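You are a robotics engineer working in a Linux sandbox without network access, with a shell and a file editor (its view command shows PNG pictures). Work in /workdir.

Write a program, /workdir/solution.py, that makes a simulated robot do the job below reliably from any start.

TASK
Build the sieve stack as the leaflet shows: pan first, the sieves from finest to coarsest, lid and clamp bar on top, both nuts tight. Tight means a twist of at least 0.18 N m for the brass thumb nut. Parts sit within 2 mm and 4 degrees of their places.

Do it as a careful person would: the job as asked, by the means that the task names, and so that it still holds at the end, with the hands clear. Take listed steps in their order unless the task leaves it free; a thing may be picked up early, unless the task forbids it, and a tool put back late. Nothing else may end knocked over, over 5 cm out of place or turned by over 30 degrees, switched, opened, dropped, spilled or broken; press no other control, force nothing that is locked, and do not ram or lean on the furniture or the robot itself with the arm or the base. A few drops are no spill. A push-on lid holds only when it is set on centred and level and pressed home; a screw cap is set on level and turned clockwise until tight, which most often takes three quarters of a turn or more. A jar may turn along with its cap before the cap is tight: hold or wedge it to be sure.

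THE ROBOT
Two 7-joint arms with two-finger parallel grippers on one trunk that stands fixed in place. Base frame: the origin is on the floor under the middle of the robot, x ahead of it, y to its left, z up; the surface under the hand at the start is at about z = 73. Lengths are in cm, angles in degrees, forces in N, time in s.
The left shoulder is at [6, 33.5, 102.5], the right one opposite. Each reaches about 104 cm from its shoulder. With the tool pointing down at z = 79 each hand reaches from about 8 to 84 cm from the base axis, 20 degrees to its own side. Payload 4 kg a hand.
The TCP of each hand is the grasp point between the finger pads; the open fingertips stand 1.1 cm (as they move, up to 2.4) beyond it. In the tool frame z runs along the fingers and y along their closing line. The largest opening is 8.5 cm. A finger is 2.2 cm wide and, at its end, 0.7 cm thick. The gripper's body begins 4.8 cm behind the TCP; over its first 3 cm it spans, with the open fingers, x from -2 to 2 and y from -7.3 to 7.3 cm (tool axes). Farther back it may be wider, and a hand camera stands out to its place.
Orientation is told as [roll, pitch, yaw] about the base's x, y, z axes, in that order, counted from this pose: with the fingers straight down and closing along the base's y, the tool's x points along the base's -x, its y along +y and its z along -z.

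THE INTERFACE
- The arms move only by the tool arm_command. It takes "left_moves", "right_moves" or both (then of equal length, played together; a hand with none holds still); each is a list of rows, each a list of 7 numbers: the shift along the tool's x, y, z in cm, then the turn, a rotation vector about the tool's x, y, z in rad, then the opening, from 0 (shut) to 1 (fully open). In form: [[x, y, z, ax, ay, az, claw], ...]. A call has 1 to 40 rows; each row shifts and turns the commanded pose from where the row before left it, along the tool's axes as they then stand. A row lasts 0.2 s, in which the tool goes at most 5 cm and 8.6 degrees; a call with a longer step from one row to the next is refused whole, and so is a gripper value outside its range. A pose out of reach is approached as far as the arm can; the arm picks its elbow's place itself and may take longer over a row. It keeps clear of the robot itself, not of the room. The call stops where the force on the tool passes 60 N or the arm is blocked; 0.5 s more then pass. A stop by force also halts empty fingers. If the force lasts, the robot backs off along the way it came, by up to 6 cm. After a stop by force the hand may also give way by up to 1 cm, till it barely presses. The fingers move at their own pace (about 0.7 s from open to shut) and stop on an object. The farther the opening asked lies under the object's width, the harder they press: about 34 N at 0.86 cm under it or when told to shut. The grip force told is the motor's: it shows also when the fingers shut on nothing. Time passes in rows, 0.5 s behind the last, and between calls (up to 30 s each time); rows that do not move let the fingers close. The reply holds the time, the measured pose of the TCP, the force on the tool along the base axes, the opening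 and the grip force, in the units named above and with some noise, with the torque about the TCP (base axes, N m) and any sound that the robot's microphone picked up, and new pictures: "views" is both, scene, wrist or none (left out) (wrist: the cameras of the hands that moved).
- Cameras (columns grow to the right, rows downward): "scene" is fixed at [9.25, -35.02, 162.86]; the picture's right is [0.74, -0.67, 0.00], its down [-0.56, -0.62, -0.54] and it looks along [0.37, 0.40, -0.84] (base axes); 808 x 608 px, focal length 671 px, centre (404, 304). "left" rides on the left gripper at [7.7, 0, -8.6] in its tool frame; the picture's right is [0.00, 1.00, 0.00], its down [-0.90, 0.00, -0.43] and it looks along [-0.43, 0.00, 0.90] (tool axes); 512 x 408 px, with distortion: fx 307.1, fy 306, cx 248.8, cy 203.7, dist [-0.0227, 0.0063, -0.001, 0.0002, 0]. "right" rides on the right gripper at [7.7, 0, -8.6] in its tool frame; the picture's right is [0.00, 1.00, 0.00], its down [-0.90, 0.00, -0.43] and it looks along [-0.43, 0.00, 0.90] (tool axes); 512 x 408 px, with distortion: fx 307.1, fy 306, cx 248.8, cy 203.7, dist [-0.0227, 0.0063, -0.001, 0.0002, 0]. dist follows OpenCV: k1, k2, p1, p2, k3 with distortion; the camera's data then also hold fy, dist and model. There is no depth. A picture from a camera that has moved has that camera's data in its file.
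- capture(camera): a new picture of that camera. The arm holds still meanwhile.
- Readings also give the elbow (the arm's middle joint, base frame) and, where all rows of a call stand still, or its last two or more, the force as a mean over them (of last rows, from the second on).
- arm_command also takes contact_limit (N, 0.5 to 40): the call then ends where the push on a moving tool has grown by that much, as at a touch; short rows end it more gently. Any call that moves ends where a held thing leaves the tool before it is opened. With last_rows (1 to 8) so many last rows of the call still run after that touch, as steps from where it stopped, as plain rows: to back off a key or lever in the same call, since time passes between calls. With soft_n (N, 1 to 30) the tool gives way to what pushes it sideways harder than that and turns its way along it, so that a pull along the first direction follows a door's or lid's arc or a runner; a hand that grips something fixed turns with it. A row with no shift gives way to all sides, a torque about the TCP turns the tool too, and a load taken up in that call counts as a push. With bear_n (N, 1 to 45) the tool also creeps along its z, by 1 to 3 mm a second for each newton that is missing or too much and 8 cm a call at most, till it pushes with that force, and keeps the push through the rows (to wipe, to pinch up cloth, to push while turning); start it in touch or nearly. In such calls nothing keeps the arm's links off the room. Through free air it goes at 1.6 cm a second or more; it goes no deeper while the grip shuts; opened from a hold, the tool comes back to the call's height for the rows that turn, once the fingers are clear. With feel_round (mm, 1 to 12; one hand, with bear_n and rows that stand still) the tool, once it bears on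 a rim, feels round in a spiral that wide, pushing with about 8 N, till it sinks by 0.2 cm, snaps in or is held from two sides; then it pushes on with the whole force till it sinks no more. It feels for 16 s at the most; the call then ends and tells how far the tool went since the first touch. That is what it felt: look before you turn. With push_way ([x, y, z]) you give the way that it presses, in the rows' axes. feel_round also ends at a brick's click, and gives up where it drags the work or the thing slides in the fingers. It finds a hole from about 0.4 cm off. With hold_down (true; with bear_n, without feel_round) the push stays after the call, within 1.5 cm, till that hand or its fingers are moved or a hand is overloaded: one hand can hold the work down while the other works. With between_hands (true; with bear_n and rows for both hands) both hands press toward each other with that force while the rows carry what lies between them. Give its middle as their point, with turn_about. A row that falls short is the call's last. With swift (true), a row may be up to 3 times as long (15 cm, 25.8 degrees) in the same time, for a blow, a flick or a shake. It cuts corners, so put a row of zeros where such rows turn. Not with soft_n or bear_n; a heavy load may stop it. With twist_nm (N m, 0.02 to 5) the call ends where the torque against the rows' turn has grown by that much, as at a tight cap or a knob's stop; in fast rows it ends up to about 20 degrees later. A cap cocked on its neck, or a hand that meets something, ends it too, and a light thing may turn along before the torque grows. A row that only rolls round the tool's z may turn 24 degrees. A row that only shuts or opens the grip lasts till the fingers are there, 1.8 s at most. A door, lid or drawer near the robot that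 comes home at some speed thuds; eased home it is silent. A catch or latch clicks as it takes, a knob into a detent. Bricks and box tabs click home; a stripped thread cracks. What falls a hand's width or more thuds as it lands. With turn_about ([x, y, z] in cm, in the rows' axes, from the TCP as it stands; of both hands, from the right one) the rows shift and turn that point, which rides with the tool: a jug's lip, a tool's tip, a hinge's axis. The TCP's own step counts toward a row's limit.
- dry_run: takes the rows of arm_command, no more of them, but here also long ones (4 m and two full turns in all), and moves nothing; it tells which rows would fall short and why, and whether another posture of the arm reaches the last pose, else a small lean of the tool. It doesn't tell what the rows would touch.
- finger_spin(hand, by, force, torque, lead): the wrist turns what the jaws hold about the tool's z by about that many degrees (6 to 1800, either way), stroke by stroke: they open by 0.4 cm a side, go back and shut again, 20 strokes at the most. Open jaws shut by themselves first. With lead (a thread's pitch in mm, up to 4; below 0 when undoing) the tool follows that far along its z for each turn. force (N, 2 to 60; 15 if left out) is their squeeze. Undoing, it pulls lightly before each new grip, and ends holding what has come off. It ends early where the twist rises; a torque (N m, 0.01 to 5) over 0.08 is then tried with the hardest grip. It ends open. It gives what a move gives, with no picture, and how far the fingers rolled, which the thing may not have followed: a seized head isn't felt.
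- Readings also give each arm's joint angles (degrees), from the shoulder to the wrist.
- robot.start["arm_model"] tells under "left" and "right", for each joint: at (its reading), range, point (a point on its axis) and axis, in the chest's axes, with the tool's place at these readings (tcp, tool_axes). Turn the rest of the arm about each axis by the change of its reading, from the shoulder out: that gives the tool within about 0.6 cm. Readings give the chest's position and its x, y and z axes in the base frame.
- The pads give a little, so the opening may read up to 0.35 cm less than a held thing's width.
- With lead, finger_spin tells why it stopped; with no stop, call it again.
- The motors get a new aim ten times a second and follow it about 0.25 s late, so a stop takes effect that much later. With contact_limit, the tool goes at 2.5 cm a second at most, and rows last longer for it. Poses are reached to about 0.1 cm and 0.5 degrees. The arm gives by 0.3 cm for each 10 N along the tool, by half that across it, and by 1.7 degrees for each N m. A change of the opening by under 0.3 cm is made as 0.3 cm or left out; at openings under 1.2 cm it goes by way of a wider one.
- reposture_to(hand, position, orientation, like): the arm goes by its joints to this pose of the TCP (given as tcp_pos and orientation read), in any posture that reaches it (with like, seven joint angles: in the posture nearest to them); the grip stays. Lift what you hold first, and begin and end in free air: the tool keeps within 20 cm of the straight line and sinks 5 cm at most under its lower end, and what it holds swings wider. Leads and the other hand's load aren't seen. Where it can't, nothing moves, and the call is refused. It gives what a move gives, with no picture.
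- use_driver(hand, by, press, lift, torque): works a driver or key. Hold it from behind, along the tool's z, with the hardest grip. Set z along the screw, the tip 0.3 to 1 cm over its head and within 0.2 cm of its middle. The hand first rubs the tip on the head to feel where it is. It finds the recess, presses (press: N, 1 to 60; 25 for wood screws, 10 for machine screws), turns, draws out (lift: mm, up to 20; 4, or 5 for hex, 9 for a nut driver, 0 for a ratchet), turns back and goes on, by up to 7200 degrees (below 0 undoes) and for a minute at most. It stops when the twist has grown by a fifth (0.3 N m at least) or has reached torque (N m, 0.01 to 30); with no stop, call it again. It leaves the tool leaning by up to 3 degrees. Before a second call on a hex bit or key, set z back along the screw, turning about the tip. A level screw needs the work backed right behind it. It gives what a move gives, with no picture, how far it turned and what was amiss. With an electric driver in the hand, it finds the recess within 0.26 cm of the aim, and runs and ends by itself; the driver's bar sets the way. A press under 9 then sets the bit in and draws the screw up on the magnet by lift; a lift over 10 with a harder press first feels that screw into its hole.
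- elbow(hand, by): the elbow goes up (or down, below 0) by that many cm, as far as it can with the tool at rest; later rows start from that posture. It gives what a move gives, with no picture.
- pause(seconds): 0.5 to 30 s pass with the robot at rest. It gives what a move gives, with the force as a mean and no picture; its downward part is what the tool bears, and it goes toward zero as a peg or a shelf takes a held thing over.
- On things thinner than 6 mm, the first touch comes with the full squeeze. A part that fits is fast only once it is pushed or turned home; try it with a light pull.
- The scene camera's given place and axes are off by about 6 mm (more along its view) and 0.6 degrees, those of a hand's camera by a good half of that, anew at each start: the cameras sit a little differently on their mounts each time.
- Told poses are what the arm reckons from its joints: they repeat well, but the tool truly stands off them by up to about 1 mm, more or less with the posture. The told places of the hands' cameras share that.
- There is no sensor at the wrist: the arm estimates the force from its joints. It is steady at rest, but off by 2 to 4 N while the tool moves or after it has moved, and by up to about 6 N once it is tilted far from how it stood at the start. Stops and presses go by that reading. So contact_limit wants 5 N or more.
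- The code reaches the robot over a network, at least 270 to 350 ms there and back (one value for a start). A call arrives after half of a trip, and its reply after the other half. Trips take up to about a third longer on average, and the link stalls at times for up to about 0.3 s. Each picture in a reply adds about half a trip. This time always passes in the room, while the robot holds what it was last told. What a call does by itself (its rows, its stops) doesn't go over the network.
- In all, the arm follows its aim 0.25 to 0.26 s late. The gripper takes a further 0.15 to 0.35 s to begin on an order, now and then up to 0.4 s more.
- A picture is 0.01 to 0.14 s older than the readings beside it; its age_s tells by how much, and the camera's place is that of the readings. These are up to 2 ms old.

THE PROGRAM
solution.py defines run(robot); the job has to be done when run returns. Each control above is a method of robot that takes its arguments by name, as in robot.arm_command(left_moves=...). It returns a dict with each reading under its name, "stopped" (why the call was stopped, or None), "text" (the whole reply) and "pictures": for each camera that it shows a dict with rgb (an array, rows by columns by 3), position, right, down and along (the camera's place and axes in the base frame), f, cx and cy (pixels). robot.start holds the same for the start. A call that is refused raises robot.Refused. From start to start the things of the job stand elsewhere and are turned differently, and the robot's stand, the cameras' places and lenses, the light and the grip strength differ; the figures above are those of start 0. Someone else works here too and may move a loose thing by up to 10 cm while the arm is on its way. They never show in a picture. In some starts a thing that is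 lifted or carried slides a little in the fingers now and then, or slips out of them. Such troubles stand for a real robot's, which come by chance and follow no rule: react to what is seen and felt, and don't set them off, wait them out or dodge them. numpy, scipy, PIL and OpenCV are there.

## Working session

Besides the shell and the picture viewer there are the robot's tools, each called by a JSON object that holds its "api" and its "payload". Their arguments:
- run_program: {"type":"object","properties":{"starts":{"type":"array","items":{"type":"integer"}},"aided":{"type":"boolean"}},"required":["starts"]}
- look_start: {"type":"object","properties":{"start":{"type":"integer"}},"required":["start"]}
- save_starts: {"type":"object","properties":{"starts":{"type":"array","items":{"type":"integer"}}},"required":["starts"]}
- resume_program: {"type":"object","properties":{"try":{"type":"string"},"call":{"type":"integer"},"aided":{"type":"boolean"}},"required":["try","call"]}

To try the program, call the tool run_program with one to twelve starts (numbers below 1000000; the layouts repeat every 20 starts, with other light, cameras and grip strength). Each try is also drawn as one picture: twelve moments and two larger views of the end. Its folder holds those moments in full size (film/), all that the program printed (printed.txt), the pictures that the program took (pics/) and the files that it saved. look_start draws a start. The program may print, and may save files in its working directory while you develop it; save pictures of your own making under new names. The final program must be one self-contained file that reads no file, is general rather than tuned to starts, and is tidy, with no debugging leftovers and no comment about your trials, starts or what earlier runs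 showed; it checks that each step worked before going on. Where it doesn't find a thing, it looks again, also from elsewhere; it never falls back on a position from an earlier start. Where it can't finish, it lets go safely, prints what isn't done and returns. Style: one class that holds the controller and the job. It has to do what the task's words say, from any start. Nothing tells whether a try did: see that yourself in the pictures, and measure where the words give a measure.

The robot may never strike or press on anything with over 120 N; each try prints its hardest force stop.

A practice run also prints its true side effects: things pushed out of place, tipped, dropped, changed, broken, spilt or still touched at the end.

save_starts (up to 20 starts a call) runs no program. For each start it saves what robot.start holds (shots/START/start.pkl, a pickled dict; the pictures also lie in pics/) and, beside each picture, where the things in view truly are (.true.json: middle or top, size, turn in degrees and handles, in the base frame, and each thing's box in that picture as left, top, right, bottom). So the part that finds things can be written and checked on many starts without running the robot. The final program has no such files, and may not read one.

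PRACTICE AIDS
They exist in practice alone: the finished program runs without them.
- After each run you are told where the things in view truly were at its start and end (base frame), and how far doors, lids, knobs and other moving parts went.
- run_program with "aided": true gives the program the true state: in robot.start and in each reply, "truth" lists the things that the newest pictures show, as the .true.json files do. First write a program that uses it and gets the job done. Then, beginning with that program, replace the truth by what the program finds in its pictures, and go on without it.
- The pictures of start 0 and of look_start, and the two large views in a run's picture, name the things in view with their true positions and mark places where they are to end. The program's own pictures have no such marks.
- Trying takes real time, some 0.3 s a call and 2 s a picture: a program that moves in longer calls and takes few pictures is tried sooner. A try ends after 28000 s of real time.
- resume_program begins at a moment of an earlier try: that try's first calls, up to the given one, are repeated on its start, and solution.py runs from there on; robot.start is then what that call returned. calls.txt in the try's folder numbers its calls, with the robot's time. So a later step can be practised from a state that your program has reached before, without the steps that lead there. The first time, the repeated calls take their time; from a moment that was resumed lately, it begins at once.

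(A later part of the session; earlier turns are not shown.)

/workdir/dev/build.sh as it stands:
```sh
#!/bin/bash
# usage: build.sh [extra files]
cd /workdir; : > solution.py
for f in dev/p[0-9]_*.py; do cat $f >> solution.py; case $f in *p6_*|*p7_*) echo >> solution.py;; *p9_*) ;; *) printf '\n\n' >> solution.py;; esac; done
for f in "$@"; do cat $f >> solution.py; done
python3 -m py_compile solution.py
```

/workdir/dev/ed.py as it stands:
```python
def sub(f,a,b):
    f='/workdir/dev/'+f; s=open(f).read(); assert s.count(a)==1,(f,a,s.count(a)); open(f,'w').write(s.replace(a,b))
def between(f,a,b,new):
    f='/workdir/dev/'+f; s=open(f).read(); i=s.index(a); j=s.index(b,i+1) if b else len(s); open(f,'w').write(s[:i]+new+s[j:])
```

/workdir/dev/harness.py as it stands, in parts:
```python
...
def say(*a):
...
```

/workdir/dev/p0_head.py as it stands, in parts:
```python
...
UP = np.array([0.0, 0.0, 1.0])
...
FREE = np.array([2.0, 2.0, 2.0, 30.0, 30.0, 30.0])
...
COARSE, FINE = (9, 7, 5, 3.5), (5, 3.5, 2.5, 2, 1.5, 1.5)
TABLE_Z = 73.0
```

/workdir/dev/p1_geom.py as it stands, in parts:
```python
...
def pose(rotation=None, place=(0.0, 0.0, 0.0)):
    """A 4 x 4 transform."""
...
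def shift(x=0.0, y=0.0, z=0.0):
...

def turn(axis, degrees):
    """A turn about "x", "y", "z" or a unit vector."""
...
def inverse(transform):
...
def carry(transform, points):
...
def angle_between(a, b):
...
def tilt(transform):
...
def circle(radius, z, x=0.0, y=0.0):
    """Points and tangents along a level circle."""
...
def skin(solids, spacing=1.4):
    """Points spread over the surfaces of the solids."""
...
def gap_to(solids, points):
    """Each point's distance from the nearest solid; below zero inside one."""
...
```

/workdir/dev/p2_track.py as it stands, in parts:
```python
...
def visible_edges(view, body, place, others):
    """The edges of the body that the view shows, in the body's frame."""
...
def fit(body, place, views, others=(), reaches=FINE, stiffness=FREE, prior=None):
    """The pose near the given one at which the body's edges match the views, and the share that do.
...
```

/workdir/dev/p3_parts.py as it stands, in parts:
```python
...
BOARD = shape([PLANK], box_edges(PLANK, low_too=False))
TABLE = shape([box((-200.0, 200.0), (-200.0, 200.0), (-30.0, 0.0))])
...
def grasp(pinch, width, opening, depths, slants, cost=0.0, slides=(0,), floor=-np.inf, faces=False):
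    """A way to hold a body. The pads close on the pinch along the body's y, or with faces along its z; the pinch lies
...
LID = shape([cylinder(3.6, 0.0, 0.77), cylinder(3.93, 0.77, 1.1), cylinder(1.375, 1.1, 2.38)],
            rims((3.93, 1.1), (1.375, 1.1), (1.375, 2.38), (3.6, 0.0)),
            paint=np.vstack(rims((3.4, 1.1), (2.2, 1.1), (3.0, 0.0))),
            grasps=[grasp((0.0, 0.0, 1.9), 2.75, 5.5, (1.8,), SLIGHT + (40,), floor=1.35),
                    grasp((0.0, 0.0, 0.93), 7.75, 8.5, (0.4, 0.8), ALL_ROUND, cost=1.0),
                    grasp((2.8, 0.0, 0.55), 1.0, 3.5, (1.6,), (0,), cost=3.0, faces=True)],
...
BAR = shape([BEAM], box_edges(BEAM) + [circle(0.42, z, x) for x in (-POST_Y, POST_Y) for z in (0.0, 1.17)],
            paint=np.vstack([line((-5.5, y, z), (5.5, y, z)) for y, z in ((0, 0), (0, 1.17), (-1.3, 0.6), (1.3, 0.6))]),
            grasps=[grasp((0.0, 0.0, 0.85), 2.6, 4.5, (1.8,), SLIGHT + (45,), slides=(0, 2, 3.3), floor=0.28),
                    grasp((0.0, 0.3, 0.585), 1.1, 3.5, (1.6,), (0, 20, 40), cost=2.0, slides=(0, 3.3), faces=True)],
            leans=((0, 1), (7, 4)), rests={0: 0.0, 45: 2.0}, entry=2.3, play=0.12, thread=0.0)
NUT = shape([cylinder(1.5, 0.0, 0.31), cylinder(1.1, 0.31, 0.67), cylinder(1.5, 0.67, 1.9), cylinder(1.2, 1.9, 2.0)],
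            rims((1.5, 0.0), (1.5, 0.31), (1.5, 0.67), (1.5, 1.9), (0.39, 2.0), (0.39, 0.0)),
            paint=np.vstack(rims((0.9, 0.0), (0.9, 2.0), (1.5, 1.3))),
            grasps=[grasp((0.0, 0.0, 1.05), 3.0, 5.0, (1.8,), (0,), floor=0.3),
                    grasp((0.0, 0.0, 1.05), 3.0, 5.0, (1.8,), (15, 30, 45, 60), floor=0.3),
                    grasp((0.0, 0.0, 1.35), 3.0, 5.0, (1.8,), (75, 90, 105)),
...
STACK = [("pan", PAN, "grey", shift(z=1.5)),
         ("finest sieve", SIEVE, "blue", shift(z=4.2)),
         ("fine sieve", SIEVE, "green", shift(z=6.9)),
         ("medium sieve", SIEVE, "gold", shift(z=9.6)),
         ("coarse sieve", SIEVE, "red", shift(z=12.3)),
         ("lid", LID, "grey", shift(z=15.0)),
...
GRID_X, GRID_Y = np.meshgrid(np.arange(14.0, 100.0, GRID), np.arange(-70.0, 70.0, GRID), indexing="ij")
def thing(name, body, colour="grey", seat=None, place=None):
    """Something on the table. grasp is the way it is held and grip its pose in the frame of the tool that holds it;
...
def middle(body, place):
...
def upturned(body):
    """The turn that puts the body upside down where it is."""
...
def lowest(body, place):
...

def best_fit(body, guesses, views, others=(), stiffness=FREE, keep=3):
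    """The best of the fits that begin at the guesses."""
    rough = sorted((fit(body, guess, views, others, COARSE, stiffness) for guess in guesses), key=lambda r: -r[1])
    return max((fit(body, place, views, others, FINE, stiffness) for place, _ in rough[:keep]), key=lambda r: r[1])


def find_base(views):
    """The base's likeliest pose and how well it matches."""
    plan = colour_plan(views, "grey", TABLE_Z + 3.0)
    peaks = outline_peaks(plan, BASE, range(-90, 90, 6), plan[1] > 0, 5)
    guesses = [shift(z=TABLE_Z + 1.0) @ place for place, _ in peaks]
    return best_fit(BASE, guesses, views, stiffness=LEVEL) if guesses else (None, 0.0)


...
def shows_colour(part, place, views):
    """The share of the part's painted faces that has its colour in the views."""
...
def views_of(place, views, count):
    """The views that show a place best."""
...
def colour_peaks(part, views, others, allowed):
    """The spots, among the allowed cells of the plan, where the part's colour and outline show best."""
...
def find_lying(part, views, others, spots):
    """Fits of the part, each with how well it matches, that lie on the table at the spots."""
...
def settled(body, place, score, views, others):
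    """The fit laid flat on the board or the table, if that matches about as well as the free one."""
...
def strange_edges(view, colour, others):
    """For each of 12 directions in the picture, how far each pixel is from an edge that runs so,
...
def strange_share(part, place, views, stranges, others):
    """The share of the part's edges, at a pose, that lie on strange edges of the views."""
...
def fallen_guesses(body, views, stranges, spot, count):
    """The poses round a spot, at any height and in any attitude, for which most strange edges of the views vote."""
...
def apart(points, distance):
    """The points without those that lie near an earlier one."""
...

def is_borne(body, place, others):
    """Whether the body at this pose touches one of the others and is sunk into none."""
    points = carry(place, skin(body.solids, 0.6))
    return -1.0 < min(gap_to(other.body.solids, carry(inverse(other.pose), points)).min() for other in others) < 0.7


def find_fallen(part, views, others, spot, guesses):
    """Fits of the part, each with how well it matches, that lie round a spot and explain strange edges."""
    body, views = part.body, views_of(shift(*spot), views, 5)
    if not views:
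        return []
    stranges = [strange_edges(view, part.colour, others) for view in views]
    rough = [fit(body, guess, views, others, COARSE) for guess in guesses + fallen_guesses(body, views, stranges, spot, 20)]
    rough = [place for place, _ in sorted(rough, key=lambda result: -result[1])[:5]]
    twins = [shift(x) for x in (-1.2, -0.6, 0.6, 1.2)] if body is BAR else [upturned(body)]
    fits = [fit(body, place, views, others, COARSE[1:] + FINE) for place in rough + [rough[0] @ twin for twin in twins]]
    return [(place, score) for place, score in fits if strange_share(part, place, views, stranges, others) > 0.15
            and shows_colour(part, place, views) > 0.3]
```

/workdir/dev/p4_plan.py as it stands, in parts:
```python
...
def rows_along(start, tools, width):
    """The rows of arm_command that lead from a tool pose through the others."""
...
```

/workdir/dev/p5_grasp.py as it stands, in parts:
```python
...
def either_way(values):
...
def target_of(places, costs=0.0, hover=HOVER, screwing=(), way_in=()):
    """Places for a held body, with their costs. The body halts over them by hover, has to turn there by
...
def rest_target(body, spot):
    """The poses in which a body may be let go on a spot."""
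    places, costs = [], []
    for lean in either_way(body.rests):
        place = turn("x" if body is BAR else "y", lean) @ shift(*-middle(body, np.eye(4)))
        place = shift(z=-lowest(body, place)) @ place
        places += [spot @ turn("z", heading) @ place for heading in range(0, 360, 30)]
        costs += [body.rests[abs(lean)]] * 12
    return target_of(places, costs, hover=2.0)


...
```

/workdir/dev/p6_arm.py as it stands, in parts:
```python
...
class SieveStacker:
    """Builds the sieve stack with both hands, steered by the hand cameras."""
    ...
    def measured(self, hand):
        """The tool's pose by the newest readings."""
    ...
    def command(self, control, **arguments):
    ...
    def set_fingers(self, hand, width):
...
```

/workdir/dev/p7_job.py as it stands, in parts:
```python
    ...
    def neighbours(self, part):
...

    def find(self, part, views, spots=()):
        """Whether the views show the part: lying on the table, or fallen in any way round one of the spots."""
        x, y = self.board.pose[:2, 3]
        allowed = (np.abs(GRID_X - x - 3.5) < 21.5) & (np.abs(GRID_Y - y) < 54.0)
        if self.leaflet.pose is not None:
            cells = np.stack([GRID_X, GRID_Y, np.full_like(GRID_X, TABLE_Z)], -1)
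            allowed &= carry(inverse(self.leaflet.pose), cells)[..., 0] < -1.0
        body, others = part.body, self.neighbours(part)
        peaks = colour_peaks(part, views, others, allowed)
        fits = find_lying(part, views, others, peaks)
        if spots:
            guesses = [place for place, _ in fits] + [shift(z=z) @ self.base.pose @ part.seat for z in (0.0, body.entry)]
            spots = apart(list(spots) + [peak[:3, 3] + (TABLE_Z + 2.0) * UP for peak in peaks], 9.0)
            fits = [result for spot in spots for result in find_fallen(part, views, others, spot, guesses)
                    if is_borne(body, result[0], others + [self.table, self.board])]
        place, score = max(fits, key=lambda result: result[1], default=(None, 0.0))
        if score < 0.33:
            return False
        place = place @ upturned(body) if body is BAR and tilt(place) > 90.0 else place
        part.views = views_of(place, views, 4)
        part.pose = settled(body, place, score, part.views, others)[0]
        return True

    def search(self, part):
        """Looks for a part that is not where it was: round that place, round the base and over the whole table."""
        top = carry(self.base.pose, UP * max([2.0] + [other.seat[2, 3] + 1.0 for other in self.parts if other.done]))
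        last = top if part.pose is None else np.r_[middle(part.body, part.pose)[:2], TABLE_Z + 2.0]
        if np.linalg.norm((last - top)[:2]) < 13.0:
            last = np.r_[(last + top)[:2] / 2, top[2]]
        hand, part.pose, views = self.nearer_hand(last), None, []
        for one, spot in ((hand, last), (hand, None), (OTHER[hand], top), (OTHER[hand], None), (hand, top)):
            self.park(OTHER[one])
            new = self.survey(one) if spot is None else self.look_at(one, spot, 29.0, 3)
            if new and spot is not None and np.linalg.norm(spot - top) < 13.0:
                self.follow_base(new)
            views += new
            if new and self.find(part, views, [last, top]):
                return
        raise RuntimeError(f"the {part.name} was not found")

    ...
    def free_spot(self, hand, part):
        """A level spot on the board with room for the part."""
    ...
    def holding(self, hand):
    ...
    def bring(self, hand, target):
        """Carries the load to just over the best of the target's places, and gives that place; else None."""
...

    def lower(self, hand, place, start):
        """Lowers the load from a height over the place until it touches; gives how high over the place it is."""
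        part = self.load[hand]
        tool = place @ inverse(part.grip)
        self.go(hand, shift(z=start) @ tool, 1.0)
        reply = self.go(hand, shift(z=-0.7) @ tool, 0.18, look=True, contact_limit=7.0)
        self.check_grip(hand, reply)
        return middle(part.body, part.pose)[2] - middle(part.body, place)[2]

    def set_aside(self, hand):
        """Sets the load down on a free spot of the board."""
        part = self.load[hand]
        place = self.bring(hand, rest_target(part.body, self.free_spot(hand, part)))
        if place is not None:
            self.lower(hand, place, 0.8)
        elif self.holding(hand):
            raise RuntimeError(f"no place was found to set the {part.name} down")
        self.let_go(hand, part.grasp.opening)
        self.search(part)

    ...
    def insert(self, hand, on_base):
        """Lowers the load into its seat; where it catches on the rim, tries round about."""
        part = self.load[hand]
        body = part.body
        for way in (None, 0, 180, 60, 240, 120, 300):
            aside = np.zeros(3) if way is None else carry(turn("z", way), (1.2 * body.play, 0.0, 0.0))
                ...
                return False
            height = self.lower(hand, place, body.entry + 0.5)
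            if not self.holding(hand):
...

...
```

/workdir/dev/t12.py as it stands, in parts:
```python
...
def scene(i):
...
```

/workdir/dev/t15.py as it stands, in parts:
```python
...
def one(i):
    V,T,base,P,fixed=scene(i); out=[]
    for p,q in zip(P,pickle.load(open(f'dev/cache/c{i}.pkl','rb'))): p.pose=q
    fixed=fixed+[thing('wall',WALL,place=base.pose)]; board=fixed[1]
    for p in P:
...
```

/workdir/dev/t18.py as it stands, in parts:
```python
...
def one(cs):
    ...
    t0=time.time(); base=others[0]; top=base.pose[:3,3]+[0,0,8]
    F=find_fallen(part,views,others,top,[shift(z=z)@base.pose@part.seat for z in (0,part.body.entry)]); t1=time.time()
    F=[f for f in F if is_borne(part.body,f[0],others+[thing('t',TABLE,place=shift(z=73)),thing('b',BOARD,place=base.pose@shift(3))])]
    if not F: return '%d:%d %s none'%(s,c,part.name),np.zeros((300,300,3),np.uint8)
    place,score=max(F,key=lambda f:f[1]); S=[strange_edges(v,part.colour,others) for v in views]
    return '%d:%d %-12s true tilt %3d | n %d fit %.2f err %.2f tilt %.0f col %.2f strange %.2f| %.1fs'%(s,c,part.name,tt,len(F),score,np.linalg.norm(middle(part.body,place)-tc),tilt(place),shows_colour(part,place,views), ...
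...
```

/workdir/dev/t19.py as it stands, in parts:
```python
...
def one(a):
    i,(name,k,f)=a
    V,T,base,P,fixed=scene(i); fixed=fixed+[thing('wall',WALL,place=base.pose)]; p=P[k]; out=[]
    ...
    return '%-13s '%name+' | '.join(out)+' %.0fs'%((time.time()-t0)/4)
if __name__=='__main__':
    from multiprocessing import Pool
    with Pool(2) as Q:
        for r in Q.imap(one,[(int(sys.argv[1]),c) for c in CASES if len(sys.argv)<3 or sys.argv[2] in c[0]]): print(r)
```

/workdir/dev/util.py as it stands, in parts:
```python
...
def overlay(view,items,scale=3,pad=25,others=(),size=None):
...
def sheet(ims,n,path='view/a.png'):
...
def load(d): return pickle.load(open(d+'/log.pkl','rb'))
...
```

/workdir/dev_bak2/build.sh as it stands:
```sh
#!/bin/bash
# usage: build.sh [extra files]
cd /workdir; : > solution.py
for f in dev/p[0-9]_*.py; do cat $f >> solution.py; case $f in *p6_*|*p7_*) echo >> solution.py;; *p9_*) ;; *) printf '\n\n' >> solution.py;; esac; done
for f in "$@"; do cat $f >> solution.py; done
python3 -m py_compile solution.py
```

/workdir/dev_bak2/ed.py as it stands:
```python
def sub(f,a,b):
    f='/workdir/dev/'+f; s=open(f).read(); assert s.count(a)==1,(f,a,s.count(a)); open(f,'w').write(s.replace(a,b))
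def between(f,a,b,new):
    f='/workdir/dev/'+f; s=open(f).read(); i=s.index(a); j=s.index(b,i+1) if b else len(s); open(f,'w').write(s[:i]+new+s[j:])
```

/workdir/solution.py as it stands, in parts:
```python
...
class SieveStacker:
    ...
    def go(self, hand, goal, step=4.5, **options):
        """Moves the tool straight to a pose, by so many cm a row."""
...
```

```bash
cd /workdir; sed -i 's/i,(name,k,f)=a/i,n=a; name,k,f=CASES[n]/; s/\[(int(sys.argv\[1\]),c) for c in CASES if/[(int(sys.argv[1]),n) for n,c in enumerate(CASES) if/' dev/t19.py; time python3 dev/t19.py 5
```

```text
ring up       al g1 c26 pick 30 put 60 rest 90 | al g1 c26 pick 30 put 60 rest 90 | al g1 c26 pick 30 put 60 rest 90 | al g1 c26 pick 30 put 60 rest 90 0s
ring side     ar g2 c 5 pick 60 put 65 rest 25 | Dl g0 c 1 pick 90 put  0 rest  0 | ar g2 c 5 pick 15 put 65 rest 25 | Dr g0 c 3 pick 90 put  9 rest  0 1s
ring 65       ar g2 c 5 pick 50 put 65 rest 25 | Dl g0 c 1 pick 65 put  0 rest  0 | ar g1 c 4 pick 23 put 20 rest 25 | Dr g0 c 1 pick 65 put  0 rest  0 1s
ring 62 stack Dl g0 c 6 pick 59 put 27 rest  0 | al g2 c 6 pick 40 put 65 rest 25 | Dr g0 c 1 pick 62 put  0 rest  0 | Dr g0 c 2 pick 62 put  9 rest  0 0s
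ring 27 stack Dr g0 c 1 pick 27 put  0 rest  0 | Dl g0 c 2 pick 11 put 18 rest  0 | Dr g0 c 0 pick 27 put  0 rest  0 | Dl g0 c 1 pick 27 put  0 rest  0 1s
ring up stack ar g1 c16 pick 90 put 45 rest 45 | ar g1 c17 pick 90 put 45 rest 45 | ar g1 c17 pick 90 put 45 rest 45 | ar g1 c17 pick 90 put 45 rest 45 0s
ring 130      al g2 c 6 pick 67 put 65 rest 25 | al g2 c 5 pick 42 put 65 rest 25 | al g2 c 6 pick 57 put 65 rest 25 | ar g2 c 6 pick 57 put 65 rest 25 0s
lid up        ar g1 c18 pick 60 put 52 rest 68 | ar g1 c18 pick 60 put 52 rest 68 | ar g1 c18 pick 60 put 52 rest 68 | ar g1 c18 pick 60 put 52 rest 68 1s
lid 152       ar g1 c17 pick 33 put 75 rest 45 | al g2 c 6 pick 62 put 45 rest 45 | NONE                              | ar g2 c 8 pick 63 put 45 rest 45 1s
lid up stack  NONE                              | NONE                              | NONE                              | NONE                              0s
lid 17 stack  Dl g0 c 1 pick 17 put  0 rest  0 | Dr g0 c 1 pick 17 put  0 rest  0 | Dl g0 c 1 pick 17 put  0 rest  0 | Dl g0 c 1 pick 17 put  0 rest  0 0s
lid 60        Dr g0 c 5 pick 39 put 40 rest  0 | Dl g0 c 1 pick 60 put  0 rest  0 | ar g1 c 5 pick  0 put 35 rest 25 | Dr g0 c 0 pick 60 put  0 rest  0 0s
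bar side      NONE                              | NONE                              | NONE                              | NONE                              1s
bar 50        Dr g0 c 3 pick 23 put 27 rest  0 | Dr g0 c 3 pick 23 put 27 rest  0 | Dl g0 c 3 pick 23 put 27 rest  0 | Dr g0 c 3 pick 23 put 27 rest  0 0s
nut up        ar g3 c18 pick 45 put 45 rest 90 | ar g3 c18 pick 45 put 45 rest 90 | ar g3 c18 pick 45 put 45 rest 90 | ar g3 c18 pick 45 put 45 rest 90 0s
nut up plate  ar g3 c21 pick 60 put 30 rest 90 | ar g3 c21 pick 60 put 30 rest 90 | ar g3 c21 pick 60 put 30 rest 90 | ar g3 c21 pick 60 put 30 rest 90 0s
nut plate     ar g1 c 4 pick 30 put 30 rest  0 | ar g1 c 5 pick 30 put 30 rest  0 | ar g1 c 7 pick 30 put 30 rest  0 | ar g1 c 9 pick 30 put 30 rest  0 0s
nut lid       Dl g0 c 5 pick  0 put  0 rest  0 | Dl g0 c 5 pick  0 put  0 rest  0 | Dl g0 c 5 pick  0 put  0 rest  0 | Dl g0 c 5 pick  0 put  0 rest  0 0s
real	0m19.639s
user	0m37.636s
sys	0m0.514s
```

```bash
cd /workdir; cat > /tmp/e1.py <<'EOF'
import sys; sys.path.insert(0,'dev')
from ed import *
sub('p5_grasp.py','''    """The poses in which a body may be let go on a spot."""
    places, costs = [], []
    for lean in either_way(body.rests):''','''    """The poses in which a body may be let go on a spot, or just over it where a finger needs the room."""
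    places, costs = [], []
    for lean, height in itertools.product(either_way(body.rests), (0.0, 0.9)):''')
sub('p5_grasp.py','place = shift(z=-lowest(body, place)) @ place','place = shift(z=height - lowest(body, place)) @ place')
sub('p5_grasp.py','costs += [body.rests[abs(lean)]] * 12','costs += [body.rests[abs(lean)] + 10.0 * height] * 12')
sub('p3_parts.py','1.1, 3.5, (1.6,), (0, 20, 40)','1.1, 2.8, (1.8,), (0, 20, 40)')
sub('p7_job.py','''    def lower(self, hand, place, start):
        """Lowers the load from a height over the place until it touches; gives how high over the place it is."""''','''    def lower(self, hand, place, start, end):
        """Lowers the load between two heights over the place until it touches; gives how high it then is."""''')
sub('p7_job.py','shift(z=-0.7) @ tool, 0.18','shift(z=end) @ tool, 0.18')
sub('p7_job.py','self.lower(hand, place, 0.8)','self.lower(hand, place, 0.8, -0.25)')
sub('p7_job.py','self.lower(hand, place, body.entry + 0.5)','self.lower(hand, place, body.entry + 0.5, -0.7)')
EOF
python3 /tmp/e1.py; python3 dev/t19.py 5 "bar side"; dev/build.sh; cat > dev/t20.py <<'EOF'
# thorough find on survey data
import sys; sys.path.insert(0,'/workdir')
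import t12, solution as S, numpy as np, time, pickle
from types import SimpleNamespace as N
def one(i):
    V,T,base,P,fixed=t12.scene(i)
    s=S.SieveStacker.__new__(S.SieveStacker); s.parts=[S.thing(*e) for e in S.STACK]
    s.table=S.thing('t',S.TABLE,place=S.shift(z=73)); s.base=S.thing('b',S.BASE,place=base.pose); s.board=S.thing('b',S.BOARD,place=fixed[1].pose); s.leaflet=S.thing('l',S.LEAFLET,place=fixed[3].pose)
    for p,q in zip(s.parts,pickle.load(open(f'dev/cache/c{i}.pkl','rb'))): p.pose=q
    views=[v for v in V if v.tag=='survey']; out=[]; t0=time.time()
    sh=[]; f=S.strange_share
    def g(part,place,*a): r=f(part,place,*a); sh.append((place,r)); return r
    S.strange_share=g
    for p in s.parts:
        q=p.pose; p.pose=None; m=S.middle(p.body,q); sh.clear()
        ok=s.find(p,views,[m+[5,-6,0],base.pose[:3,3]+[0,0,2]])
        near=[r for pl,r in sh if np.linalg.norm(S.middle(p.body,pl)-m)<.4]; far=[r for pl,r in sh if np.linalg.norm(S.middle(p.body,pl)-m)>5]
        if ok: e=np.linalg.norm(S.middle(p.body,p.pose)-m); a=S.angle_between(p.pose[:3,2],q[:3,2])
        out.append(('--' if not ok else '' if e<.3 and a<6 else '!%.1f/%.0f '%(e,a))+'%2.0f/%-2.0f'%(100*max(near+[0]),100*max(far+[0]))); p.pose=q
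    S.strange_share=f
    return '%2d '%i+' '.join(out)+' %.0fs'%((time.time()-t0)/9)
if __name__=='__main__':
    from multiprocessing import Pool
    with Pool(2) as P:
        for r in P.imap(one,[int(a) for a in sys.argv[1:]] or range(20)): print(r,flush=True)
EOF
time python3 dev/t20.py
```

```text
bar side      ar g1 c13 pick  0 put 45 rest 45 | al g1 c14 pick  0 put 45 rest 45 | al g1 c13 pick  0 put 45 rest 45 | ar g1 c13 pick  0 put 45 rest 45 1s
 0 49/0  55/0  55/0  61/0  56/0  69/0  61/59 45/0  49/0  4s
 1 44/0  55/0  55/0  57/0  52/0  66/0  55/55 43/0  46/0  3s
 2 41/50 49/28 !0.5/178 52/2  55/13 !0.2/177 52/3  65/58 59/53 42/16 !1.3/175 50/11 4s
 3 45/27 53/15 52/41 56/5  56/16 68/38 54/61 !1.0/5 39/3  50/2  5s
 4 44/44 48/0  !0.3/177 52/1  56/0  !0.2/178 53/1  63/50 62/57 49/3  !0.6/90 36/3  4s
 5 46/0  53/0  55/0  55/0  !0.2/178 49/0  66/0  60/56 47/0  48/0  3s
 6 40/0  54/0  53/0  54/0  !0.2/177 54/0  67/0  61/62 45/9  51/0  4s
 7 47/0  59/0  51/0  56/0  !0.4/176 47/0  66/0  62/65 47/0  44/0  3s
 8 47/47 60/0  54/0  56/0  !0.4/179 53/0  67/0  !0.3/1 60/53 46/0  51/0  5s
 9 !1.0/159 58/0  !0.3/176 46/37 47/2  !0.4/173 54/3  !0.8/179 49/19 62/12 52/30 42/3  50/4  7s
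10 59/0  57/0  55/0  57/0  !0.2/180 55/0  67/0  54/43 46/0  51/0  5s
11 !0.3/1 48/42 54/18 53/1  57/1  52/0  65/49 57/0  50/3  !0.4/2 51/3  6s
12 59/34 56/15 54/2  55/4  !0.4/178 47/25 66/0  !0.4/3 58/63 49/2  48/4  6s
13 40/0  54/0  51/0  55/0  56/0  66/0  58/59 46/0  48/0  4s
14 66/33 53/9  57/13 !0.7/180 56/5  48/0  !0.3/0 53/50 48/54 !0.3/4 43/3  !0.6/3 46/3  5s
15 63/28 !0.5/0 56/18 58/4  53/10 !0.4/178 48/32 63/48 60/62 45/4  47/4  5s
16 48/0  51/0  53/0  56/0  50/0  65/0  60/57 45/0  !1.1/1  0/0  4s
17 47/0  56/0  54/0  56/0  !0.3/180 52/0  63/0  !0.1/7 57/58 44/0  50/0  4s
18 52/50 53/0  53/0  55/6  54/34 63/52 60/62 42/9  !0.4/1 47/0  4s
19 45/0  54/0  52/0  57/0  57/0  68/0  61/51 48/0  47/0  3s
real	6m50.415s
user	13m7.206s
sys	0m14.912s
```

```bash
cd /workdir; cat > dev/t21.py <<'EOF'
# false positives: the true part is known as another thing; and upright vs flipped evidence
import sys; sys.path.insert(0,'/workdir')
import t12, solution as S, numpy as np, time, pickle
def mk(i):
    V,T,base,P,fixed=t12.scene(i)
    s=S.SieveStacker.__new__(S.SieveStacker); s.parts=[S.thing(*e) for e in S.STACK]
    s.table=S.thing('t',S.TABLE,place=S.shift(z=73)); s.base=S.thing('b',S.BASE,place=base.pose); s.board=S.thing('b',S.BOARD,place=fixed[1].pose); s.leaflet=S.thing('l',S.LEAFLET,place=fixed[3].pose)
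    for p,q in zip(s.parts,pickle.load(open(f'dev/cache/c{i}.pkl','rb'))): p.pose=q
    return s,[v for v in V if v.tag=='survey'],base
def one(i):
    s,views,base=mk(i); out=[]; ims=[]
    for k in (0,5,6,7):
        p=S.thing(*S.STACK[k])
        if s.find(p,views,[base.pose[:3,3]+[10,-14*(i%3-1),2],base.pose[:3,3]+[0,0,2]]):
            sc=S.fit(p.body,p.pose,p.views,s.neighbours(p))[1]
            out.append('%s %.2f %s t%.0f nv%d'%(p.name,sc,(S.middle(p.body,p.pose)-base.pose[:3,3]).round(),S.tilt(p.pose),len(p.views)))
            ims.append(t12.overlay(p.views[0],[(p.body,p.pose)],pad=90,size=(240,240)))
    return '%2d '%i+' | '.join(out),ims
if __name__=='__main__':
    from multiprocessing import Pool
    I=[]
    with Pool(2) as P:
        for r,ims in P.imap(one,[int(a) for a in sys.argv[1:]] or range(20)): print(r,flush=True); I+=ims
    if I: t12.sheet(I[:15],5)
EOF
time python3 dev/t21.py 0 2 3 4 8 9 11 12 14 18
```

```text
 0 lid 0.62 [-30.  19.   2.] t139 nv1
 2 clamp bar 0.13 [-13.   7.   6.] t47 nv1
 3 
 4 lid 0.58 [-30.  19.   2.] t42 nv1 | clamp bar 0.69 [27.  7.  0.] t54 nv2
 8 pan 0.50 [23. -8.  4.] t113 nv2 | lid 0.35 [-10. -34.   2.] t120 nv3
 9 clamp bar 0.48 [-13.  -8.   6.] t67 nv1
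11 pan 0.46 [ 21. -18.   3.] t56 nv3 | clamp bar 0.40 [ 22. -16.   3.] t39 nv2
12 lid 0.44 [ 14. -16.   1.] t3 nv4 | clamp bar 0.67 [27.  7.  0.] t51 nv2
14 pan 0.39 [ 24. -16.   3.] t45 nv3 | lid 0.42 [ 23. -16.   2.] t132 nv3 | clamp bar 0.48 [ 21. -13.   6.] t55 nv3multiprocessing.pool.RemoteTraceback: 
"""
Traceback (most recent call last):
  File "/workdir/dev/t21.py", line 17, in one
    ims.append(t12.overlay(p.views[0],[(p.body,p.pose)],pad=90,size=(240,240)))
                           ~~~~~~~^^^
IndexError: list index out of range
"""

The above exception was the direct cause of the following exception:

Traceback (most recent call last):
  File "/workdir/dev/t21.py", line 23, in <module>
    for r,ims in P.imap(one,[int(a) for a in sys.argv[1:]] or range(20)): print(r,flush=True); I+=ims
                 ~~~~~~^^^^^^^^^^^^^^^^^^^^^^^^^^^^^^^^^^^^^^^^^^^^^^^^^
IndexError: list index out of range

real	2m15.090s
user	4m11.992s
sys	0m3.599s
```

View /workdir/view/a.png

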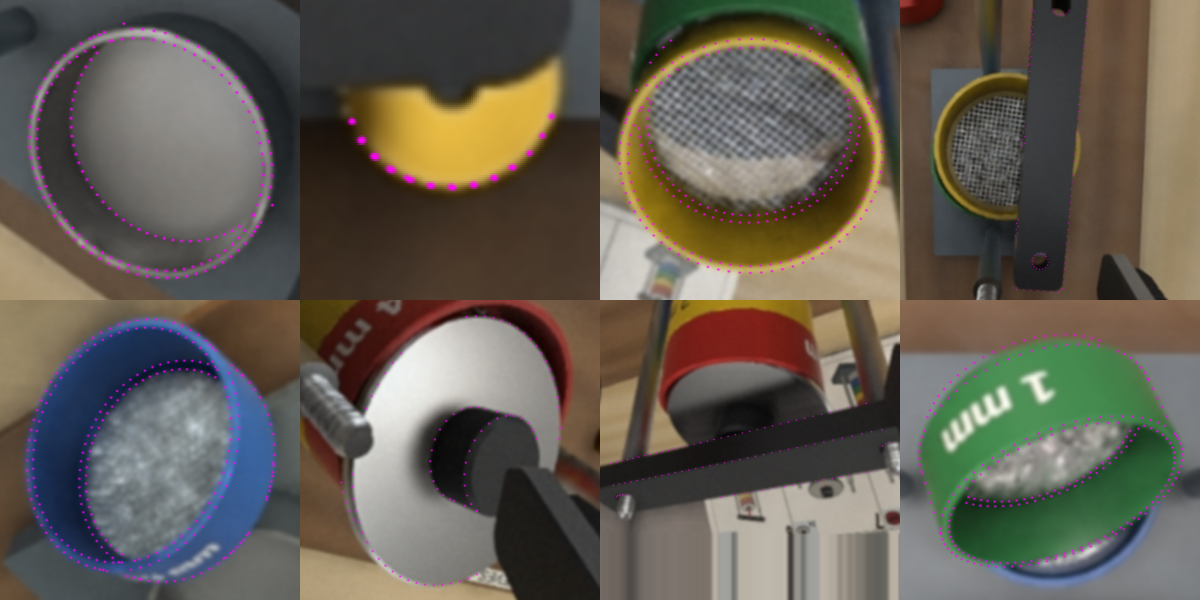

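```bash
cd /workdir; cat > dev/t22.py <<'EOF'
from t21 import *
def one(i):
    s,views,base=mk(i); V=t12.scene(i)[0]; R=[]
    for k,p in enumerate(s.parts):
        if p.body is S.BAR or 60<S.tilt(p.pose): continue
        for kind,vs in(('far',S.views_of(p.pose,views,4)),('near',S.views_of(p.pose,[v for v in V if v.tag and v.tag[0]=='close'],2))):
            o=s.neighbours(p); r=[]
            for G in([p.pose],[S.shift(z=z)@p.pose@S.upturned(p.body) for z in(0,-.5,.5)]):
                pl,sc=S.best_fit(p.body,G,vs,o); n=sum(len(S.visible_edges(v,p.body,pl,o)) for v in vs); r+=[sc,n,S.lowest(p.body,pl)-S.lowest(p.body,p.pose)]
            R.append((k if k in(0,5) else 7 if k>6 else 1,kind=='near',*r))
    return R
if __name__=='__main__':
    from multiprocessing import Pool
    with Pool(2) as P: R=np.array(sum(P.map(one,range(20)),[]))
    for k in(0,1,5,7):
        for near in(0,1):
            r=R[(R[:,0]==k)&(R[:,1]==near)]; q=lambda x:np.percentile(x,[0,10,50,90,100]).round(2)
            print(k,near,len(r),'share diff',q(r[:,2]-r[:,5]),'n ratio',q(r[:,6]/r[:,3])[2],'evid ratio',q((r[:,5]-.15)*r[:,6]/((r[:,2]-.15)*r[:,3])),'dz',q(r[:,7]))
EOF
time python3 dev/t22.py
```

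```text
0 0 20 share diff [-0.08  0.08  0.12  0.18  0.23] n ratio 0.65 evid ratio [0.27 0.29 0.41 0.51 0.95] dz [-1.44 -1.22 -0.56  0.09  0.59]
0 1 20 share diff [0.03 0.05 0.1  0.15 0.18] n ratio 0.7 evid ratio [0.38 0.43 0.5  0.61 0.66] dz [-0.36 -0.1   0.17  0.66  0.69]
1 0 80 share diff [-0.16 -0.05  0.05  0.14  0.19] n ratio 0.57 evid ratio [0.3  0.36 0.5  0.63 0.87] dz [-1.19 -0.43  0.01  0.57  0.71]
1 1 80 share diff [-0.03  0.    0.09  0.17  0.26] n ratio 0.58 evid ratio [0.24 0.36 0.46 0.61 0.67] dz [-0.59 -0.11  0.48  0.69  0.82]
5 0 20 share diff [0.17 0.2  0.32 0.47 0.49] n ratio 0.95 evid ratio [0.27 0.31 0.39 0.49 0.53] dz [-1.13 -0.81 -0.48 -0.28 -0.22]
5 1 20 share diff [0.05 0.11 0.18 0.21 0.26] n ratio 0.78 evid ratio [0.35 0.38 0.43 0.55 0.67] dz [-1.04 -0.92 -0.43 -0.18  0.01]
7 0 37 share diff [0.01 0.03 0.07 0.09 0.1 ] n ratio 1.01 evid ratio [0.72 0.78 0.89 0.98 1.09] dz [-2.21 -0.25 -0.09  0.04  0.28]
7 1 37 share diff [0.02 0.09 0.13 0.17 0.23] n ratio 1.01 evid ratio [0.57 0.64 0.73 0.81 0.94] dz [-0.14 -0.13 -0.08  0.04  0.08]
real	0m53.927s
user	1m39.159s
sys	0m1.261s
```

```bash
cd /workdir; cat > /tmp/e1.py <<'EOF'
import sys; sys.path.insert(0,'dev')
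from ed import *
between('p3_parts.py','def best_fit(','def find_base(','''def likeliest(body, fits, views, others):
    """Of several fits, the one that explains most of the views' edges."""
    def evidence(result):
        place, score = result
        return (score - 0.25) * sum(len(visible_edges(view, body, place, others)) for view in views)

    return max(fits, key=lambda result: evidence(result) if result[1] > 0.25 else result[1] - 0.25)


def best_fit(body, guesses, views, others=(), stiffness=FREE, keep=3):
    """The best of the fits that begin at the guesses."""
    rough = sorted((fit(body, guess, views, others, COARSE, stiffness) for guess in guesses), key=lambda r: -r[1])
    return likeliest(body, [fit(body, place, views, others, FINE, stiffness) for place, _ in rough[:keep]], views, others)


''')
between('p3_parts.py','def is_borne(',None,'''def is_borne(body, place, others):
    """Whether the body can rest at this pose: it is sunk into none of the others, and they bear it on all sides."""
    points = carry(place, skin(body.solids, 0.6))
    gaps = np.min([gap_to(other.body.solids, carry(inverse(other.pose), points)) for other in others], axis=0)
    contacts = points[gaps < 0.6] - middle(body, place)
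    return -1.0 < gaps.min() < 0.6 and (contacts @ circle(1.0, 0.0)[:, :3].T).max(0).min() > -0.8


def find_fallen(part, views, others, spot, guesses):
    """The likeliest fit of the part round a spot that explains strange edges, with how well it matches; or None."""
    body, views = part.body, views_of(shift(*spot), views, 5)
    if len(views) < 2:
        return None
    stranges = [strange_edges(view, part.colour, others) for view in views]

    def likeliest_from(starts):
        fits = [fit(body, start, views, others, COARSE[1:] + FINE) for start in starts]
        fits = [(place, score) for place, score in fits if len(views_of(place, views, 2)) == 2
                and shows_colour(part, place, views) > 0.3 and strange_share(part, place, views, stranges, others) > 0.15]
        return likeliest(body, fits, views, others) if fits else None

    rough = [fit(body, guess, views, others, COARSE) for guess in guesses + fallen_guesses(body, views, stranges, spot, 20)]
    best = likeliest_from(place for place, _ in sorted(rough, key=lambda result: -result[1])[:6])
    twins = ([shift(x) for x in (-1.2, -0.6, 0.6, 1.2)] if body is BAR
             else [shift(z=z) @ upturned(body) for z in (-0.6, 0.0, 0.6)])
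    return best and likeliest_from([best[0]] + [best[0] @ twin for twin in twins])
''')
between('p7_job.py','    def find(self','    def search(','''    def on_table(self, points):
        """Which points lie over the table in front of the leaflet."""
        x, y = np.moveaxis(points[..., :2] - self.board.pose[:2, 3], -1, 0)
        inside = (-18.0 < x) & (x < 25.0) & (np.abs(y) < 54.0)
        if self.leaflet.pose is not None:
            inside &= carry(inverse(self.leaflet.pose), points * (1, 1, 0) + TABLE_Z * UP)[..., 0] < -1.0
        return inside

    def find(self, part, views, spots=(), least=0.33):
        """Whether the views show the part: lying on the table, or fallen in any way round one of the spots."""
        body, others = part.body, self.neighbours(part)
        peaks = colour_peaks(part, views, others, self.on_table(np.stack([GRID_X, GRID_Y, 0.0 * GRID_X], -1)))
        fits = find_lying(part, views, others, peaks)
        if spots:
            guesses = [place for place, _ in fits] + [shift(z=z) @ self.base.pose @ part.seat for z in (0.0, body.entry)]
            spots = apart(list(spots) + [peak[:3, 3] + (TABLE_Z + 2.0) * UP for peak in peaks], 9.0)
            fits = filter(None, (find_fallen(part, views, others, spot, guesses) for spot in spots))
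            fits = [(place, score - 0.35 * (not is_borne(body, place, others + [self.table, self.board])))
                    for place, score in fits if self.on_table(middle(body, place))]
        place, score = max(fits, key=lambda result: result[1], default=(None, 0.0))
        if score < least:
            return False
        place = place @ upturned(body) if body is BAR and tilt(place) > 90.0 else place
        part.views = views_of(place, views, 4)
        part.pose = settled(body, *fit(body, place, part.views, others), part.views, others)[0]
        return True

''')
sub('p7_job.py','''        raise RuntimeError(f"the {part.name} was not found")''','''        if not self.find(part, views, [last, top], least=0.1):
            raise RuntimeError(f"the {part.name} was not found")''')
between('t18.py',"    F=find_fallen","    place,score=max",'''    F=[f for f in [find_fallen(part,views,others,top,[shift(z=z)@base.pose@part.seat for z in (0,part.body.entry)])] if f]; t1=time.time()
    F=[f for f in F if is_borne(part.body,f[0],others+[thing('t',TABLE,place=shift(z=73)),thing('b',BOARD,place=base.pose@shift(3))])]
    if not F: return '%d:%d %s none'%(s,c,part.name),np.zeros((300,300,3),np.uint8)
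''')
sub('t21.py',"ims.append(t12.overlay(p.views[0]","ims.append(t12.overlay((p.views+views)[0]")
EOF
python3 /tmp/e1.py; dev/build.sh; python3 dev/t18.py; time python3 dev/t21.py 0 2 4 8 9 11 12 14 15 18
```

```text
10:97 pan          true tilt   0 | n 1 fit 0.73 err 0.13 tilt 1 col 0.88 strange 0.45| 1.9s
10:241 right nut    true tilt 180 | n 1 fit 0.68 err 0.15 tilt 178 col 0.42 strange 0.49| 1.5s
11:109 medium sieve true tilt  27 | n 1 fit 0.59 err 0.08 tilt 28 col 0.90 strange 0.41| 2.1s
11:143 clamp bar    true tilt   0 | n 1 fit 0.69 err 0.07 tilt 0 col 0.80 strange 0.46| 2.3s
3:106 finest sieve true tilt  54 | n 1 fit 0.63 err 0.13 tilt 53 col 0.81 strange 0.55| 1.9s
5:164 lid          true tilt  17 | n 1 fit 0.71 err 0.08 tilt 17 col 0.98 strange 0.52| 1.6s
5:444 clamp bar    true tilt  10 | n 1 fit 0.46 err 1.87 tilt 69 col 0.83 strange 0.38| 2.2s
7:126 fine sieve   true tilt  62 | n 1 fit 0.42 err 0.23 tilt 62 col 0.76 strange 0.37| 1.7s
 0 
 2 
 4 
 8 
 9 
11 
12 
14 
15 
18 
real	2m9.612s
user	4m10.545s
sys	0m3.720s
```

```bash
cd /workdir; cat > /tmp/e1.py <<'EOF'
import sys; sys.path.insert(0,'dev')
from ed import *
between('p3_parts.py','    twins = (',None,'''    for _ in range(2 if body is BAR else 1):
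        best = best and likeliest_from([best[0]] + [best[0] @ twin for twin in twins(body)])
    return best
''')
sub('p3_parts.py','def find_fallen(','''def twins(body):
    """The changes of pose after which the body looks much the same."""
    if body.round:
        return [shift(z=z) @ upturned(body) for z in (-0.6, 0.0, 0.6)]
    return ([shift(x) for x in (-1.4, -0.7, 0.7, 1.4)]
            + [shift(0.0, y, z) @ turn("x", roll) @ shift(0.0, -y, -z)
               for y in (-1.3, 1.3) for z in (0.0, 1.17) for roll in (-60, 60)])


def find_fallen(''')
EOF
python3 /tmp/e1.py; python3 dev/t18.py | grep bar
cat > dev/x_drop.py <<'EOF'

_rng=np.random.default_rng(); _move=SieveStacker.move; DROP_P=0.2; ODD_P=0.25
def _mv(s,hand,tools,width=None,look=False,**k):
    part=s.load[hand]; tools=list(tools)
    if part and s.robot.tag and s.robot.tag[0]=='travel' and len(tools)>6 and np.linalg.norm(tools[-1][:2,3]-s.base.pose[:2,3])<11 and not hasattr(part,'hit') and _rng.random()<DROP_P:
        part.hit=1; n=max(len(tools)-int(_rng.integers(0,9)),3); tools=(tools+[tools[-1]]*3)[:n+2]
        rows=rows_along(s.aim[hand],tools,0.0)[:40]
        for r in rows[-3:]: r[6]=(part.grasp.width+1.5)/8.5
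        s.command('arm_command',**{hand+'_moves':rows}); s.aim[hand]=s.measured(hand)
        say('INJECTED DROP',part.name,'from',(inverse(s.base.pose)@tools[-3]@part.grip)[:3,3])
        _move(s,hand,[shift(z=2.5)@s.aim[hand]],part.grasp.width+1.5)
        reply=_move(s,hand,[s.aim[hand]],0.0,look); reply['arrived']=False; reply['stopped']='injected'
        return reply
    return _move(s,hand,tools,width,look,**k)
SieveStacker.move=_mv
_put=SieveStacker.put_in
def _pu(s,hand):
    part=s.load[hand]; b=part.body
    if not hasattr(part,'hit') and _rng.random()<ODD_P:
        part.hit=1; spot=s.free_spot(hand,part); P=[]; C=[]; want=90 if b is BAR else _rng.choice([90,125,125]) if b is not LID else 125
        for ax,lean,head,z in itertools.product('x' if b is BAR else 'xy',(75,90,105,115,125,-75,-90,-105,-115,-125),range(0,360,30),(0.3,1.5,3,4.5)):
            p=turn('z',head)@turn(ax,lean)@shift(*-middle(b,np.eye(4))); P.append(spot@shift(z=z-lowest(b,p))@p); C.append(abs(abs(lean)-want)*.5+z)
        pl=s.bring(hand,target_of(P,C,hover=0.1))
        if pl is not None:
            say('ODD DROP',part.name,'lean %.0f z %.1f'%(tilt(pl),lowest(b,pl)-74)); s.set_fingers(hand,part.grasp.opening); s.go(hand,s.aim[hand]@shift(z=-4),1.5); s.set_fingers(hand,0.0)
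            return None
        if not s.holding(hand): return None
    return _put(s,hand)
SieveStacker.put_in=_pu
SieveStacker.screw_down=lambda s,hand,nut: True
_search=SieveStacker.search
def _se(s,part):
    r=s.robot.capture(camera='scene')
    key={'pan':'bottom pan','lid':'sieve lid','left nut':'brass thumb nut','right nut':'brass thumb nut'}.get(part.name,part.name)
    say('SCENE',part.name,[(np.array(t['centre'])-s.base.pose[:3,3],t['tilt']) for t in r.get('truth',[]) if t['name']==key])
    pickle.dump({p.name:(p.pose,p.done) for p in s.parts+[s.base,s.board,s.leaflet]},open('known%d.pkl'%(len(s.robot.log)-1),'wb'))
    return _search(s,part)
SieveStacker.search=_se
_inst=SieveStacker.install
def _in(s,p):
    if getattr(s,'broken',0) and p.body is not BAR and p.body is not NUT: return
    try: _inst(s,p)
    except RuntimeError as e:
        say('GAVE UP',e); print('gave up',e); s.broken=1
        if p.body is BAR or any(s.load.values()): raise
SieveStacker.install=_in
EOF
dev/build.sh; time python3 - <<'EOF'
import sys; sys.path.insert(0,'/workdir/dev')
from t21 import *
def one(i):
    s,views,base=mk(i); views=[v for v in t12.scene(i)[0] if v.tag in('survey','calib')]; old=[p.pose for p in s.parts]; out=[]
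    for p in s.parts: p.pose=None
    for body,p in S.itertools.product((S.SIEVE,S.LID,S.PAN,S.BAR,S.NUT),s.parts):
        if p.body is body: s.find(p,views)
    for k,p in enumerate(s.parts):
        if p.pose is None: out.append(p.name+' none'); continue
        q=min(old[7:] if k>6 else [old[k]],key=lambda q:np.linalg.norm(q[:3,3]-p.pose[:3,3]))
        e=np.linalg.norm(S.middle(p.body,p.pose)-S.middle(p.body,q)); a=S.angle_between(p.pose[:3,2],q[:3,2])
        if e>.35 or a>6: out.append('%s %.1f/%.0f'%(p.name,e,a))
    return '%d %s'%(i,out) if out else ''
from multiprocessing import Pool
with Pool(2) as P: print(' '.join(P.map(one,range(20))))
EOF
```

```text
11:143 clamp bar    true tilt   0 | n 1 fit 0.69 err 0.08 tilt 0 col 0.80 strange 0.46| 3.5s
5:444 clamp bar    true tilt  10 | n 1 fit 0.48 err 3.05 tilt 138 col 0.80 strange 0.35| 3.6s
    4 ['clamp bar 0.1/45']    8 ['clamp bar 0.4/0']           
real	5m51.240s
user	11m19.488s
sys	0m1.204s
```

```bash
cd /workdir; python3 - <<'EOF'
import sys; sys.path.insert(0,'dev')
from ed import *
between('p3_parts.py','def likeliest(','def best_fit(','''def likeliest(body, fits, views, others):
    """The best of several fits. Upside down a round body shows fewer edges, so there their number counts too."""
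    def evidence(result):
        place, score = result
        counted = body.round and score > 0.25
        return (score - 0.25) * (sum(len(visible_edges(view, body, place, others)) for view in views) if counted else 1)

    return max(fits, key=evidence)


''')
EOF
python3 dev/t18.py | grep bar; dev/build.sh dev/harness.py dev/x_drop.py
```

```text
11:143 clamp bar    true tilt   0 | n 1 fit 0.69 err 0.06 tilt 0 col 0.80 strange 0.47| 3.2s
5:444 clamp bar    true tilt  10 | n 1 fit 0.49 err 2.69 tilt 138 col 0.80 strange 0.36| 3.1s
```

```bash
cd /workdir; python3 - <<'EOF'
import sys; sys.path.insert(0,'dev')
from ed import *
sub('p7_job.py','''            guesses = [place for place, _ in fits] + [shift(z=z) @ self.base.pose @ part.seat for z in (0.0, body.entry)]
''','''            guesses = [place for place, _ in fits] + [
                shift(z=share * body.entry) @ self.base.pose @ part.seat @ turn("y", lean)
                for share, lean in ((0.0, 0), (1.0, 0), (0.5, -10), (0.5, 10))]
''')
EOF
dev/build.sh dev/harness.py dev/x_drop.py
```

```text
(no output)
```

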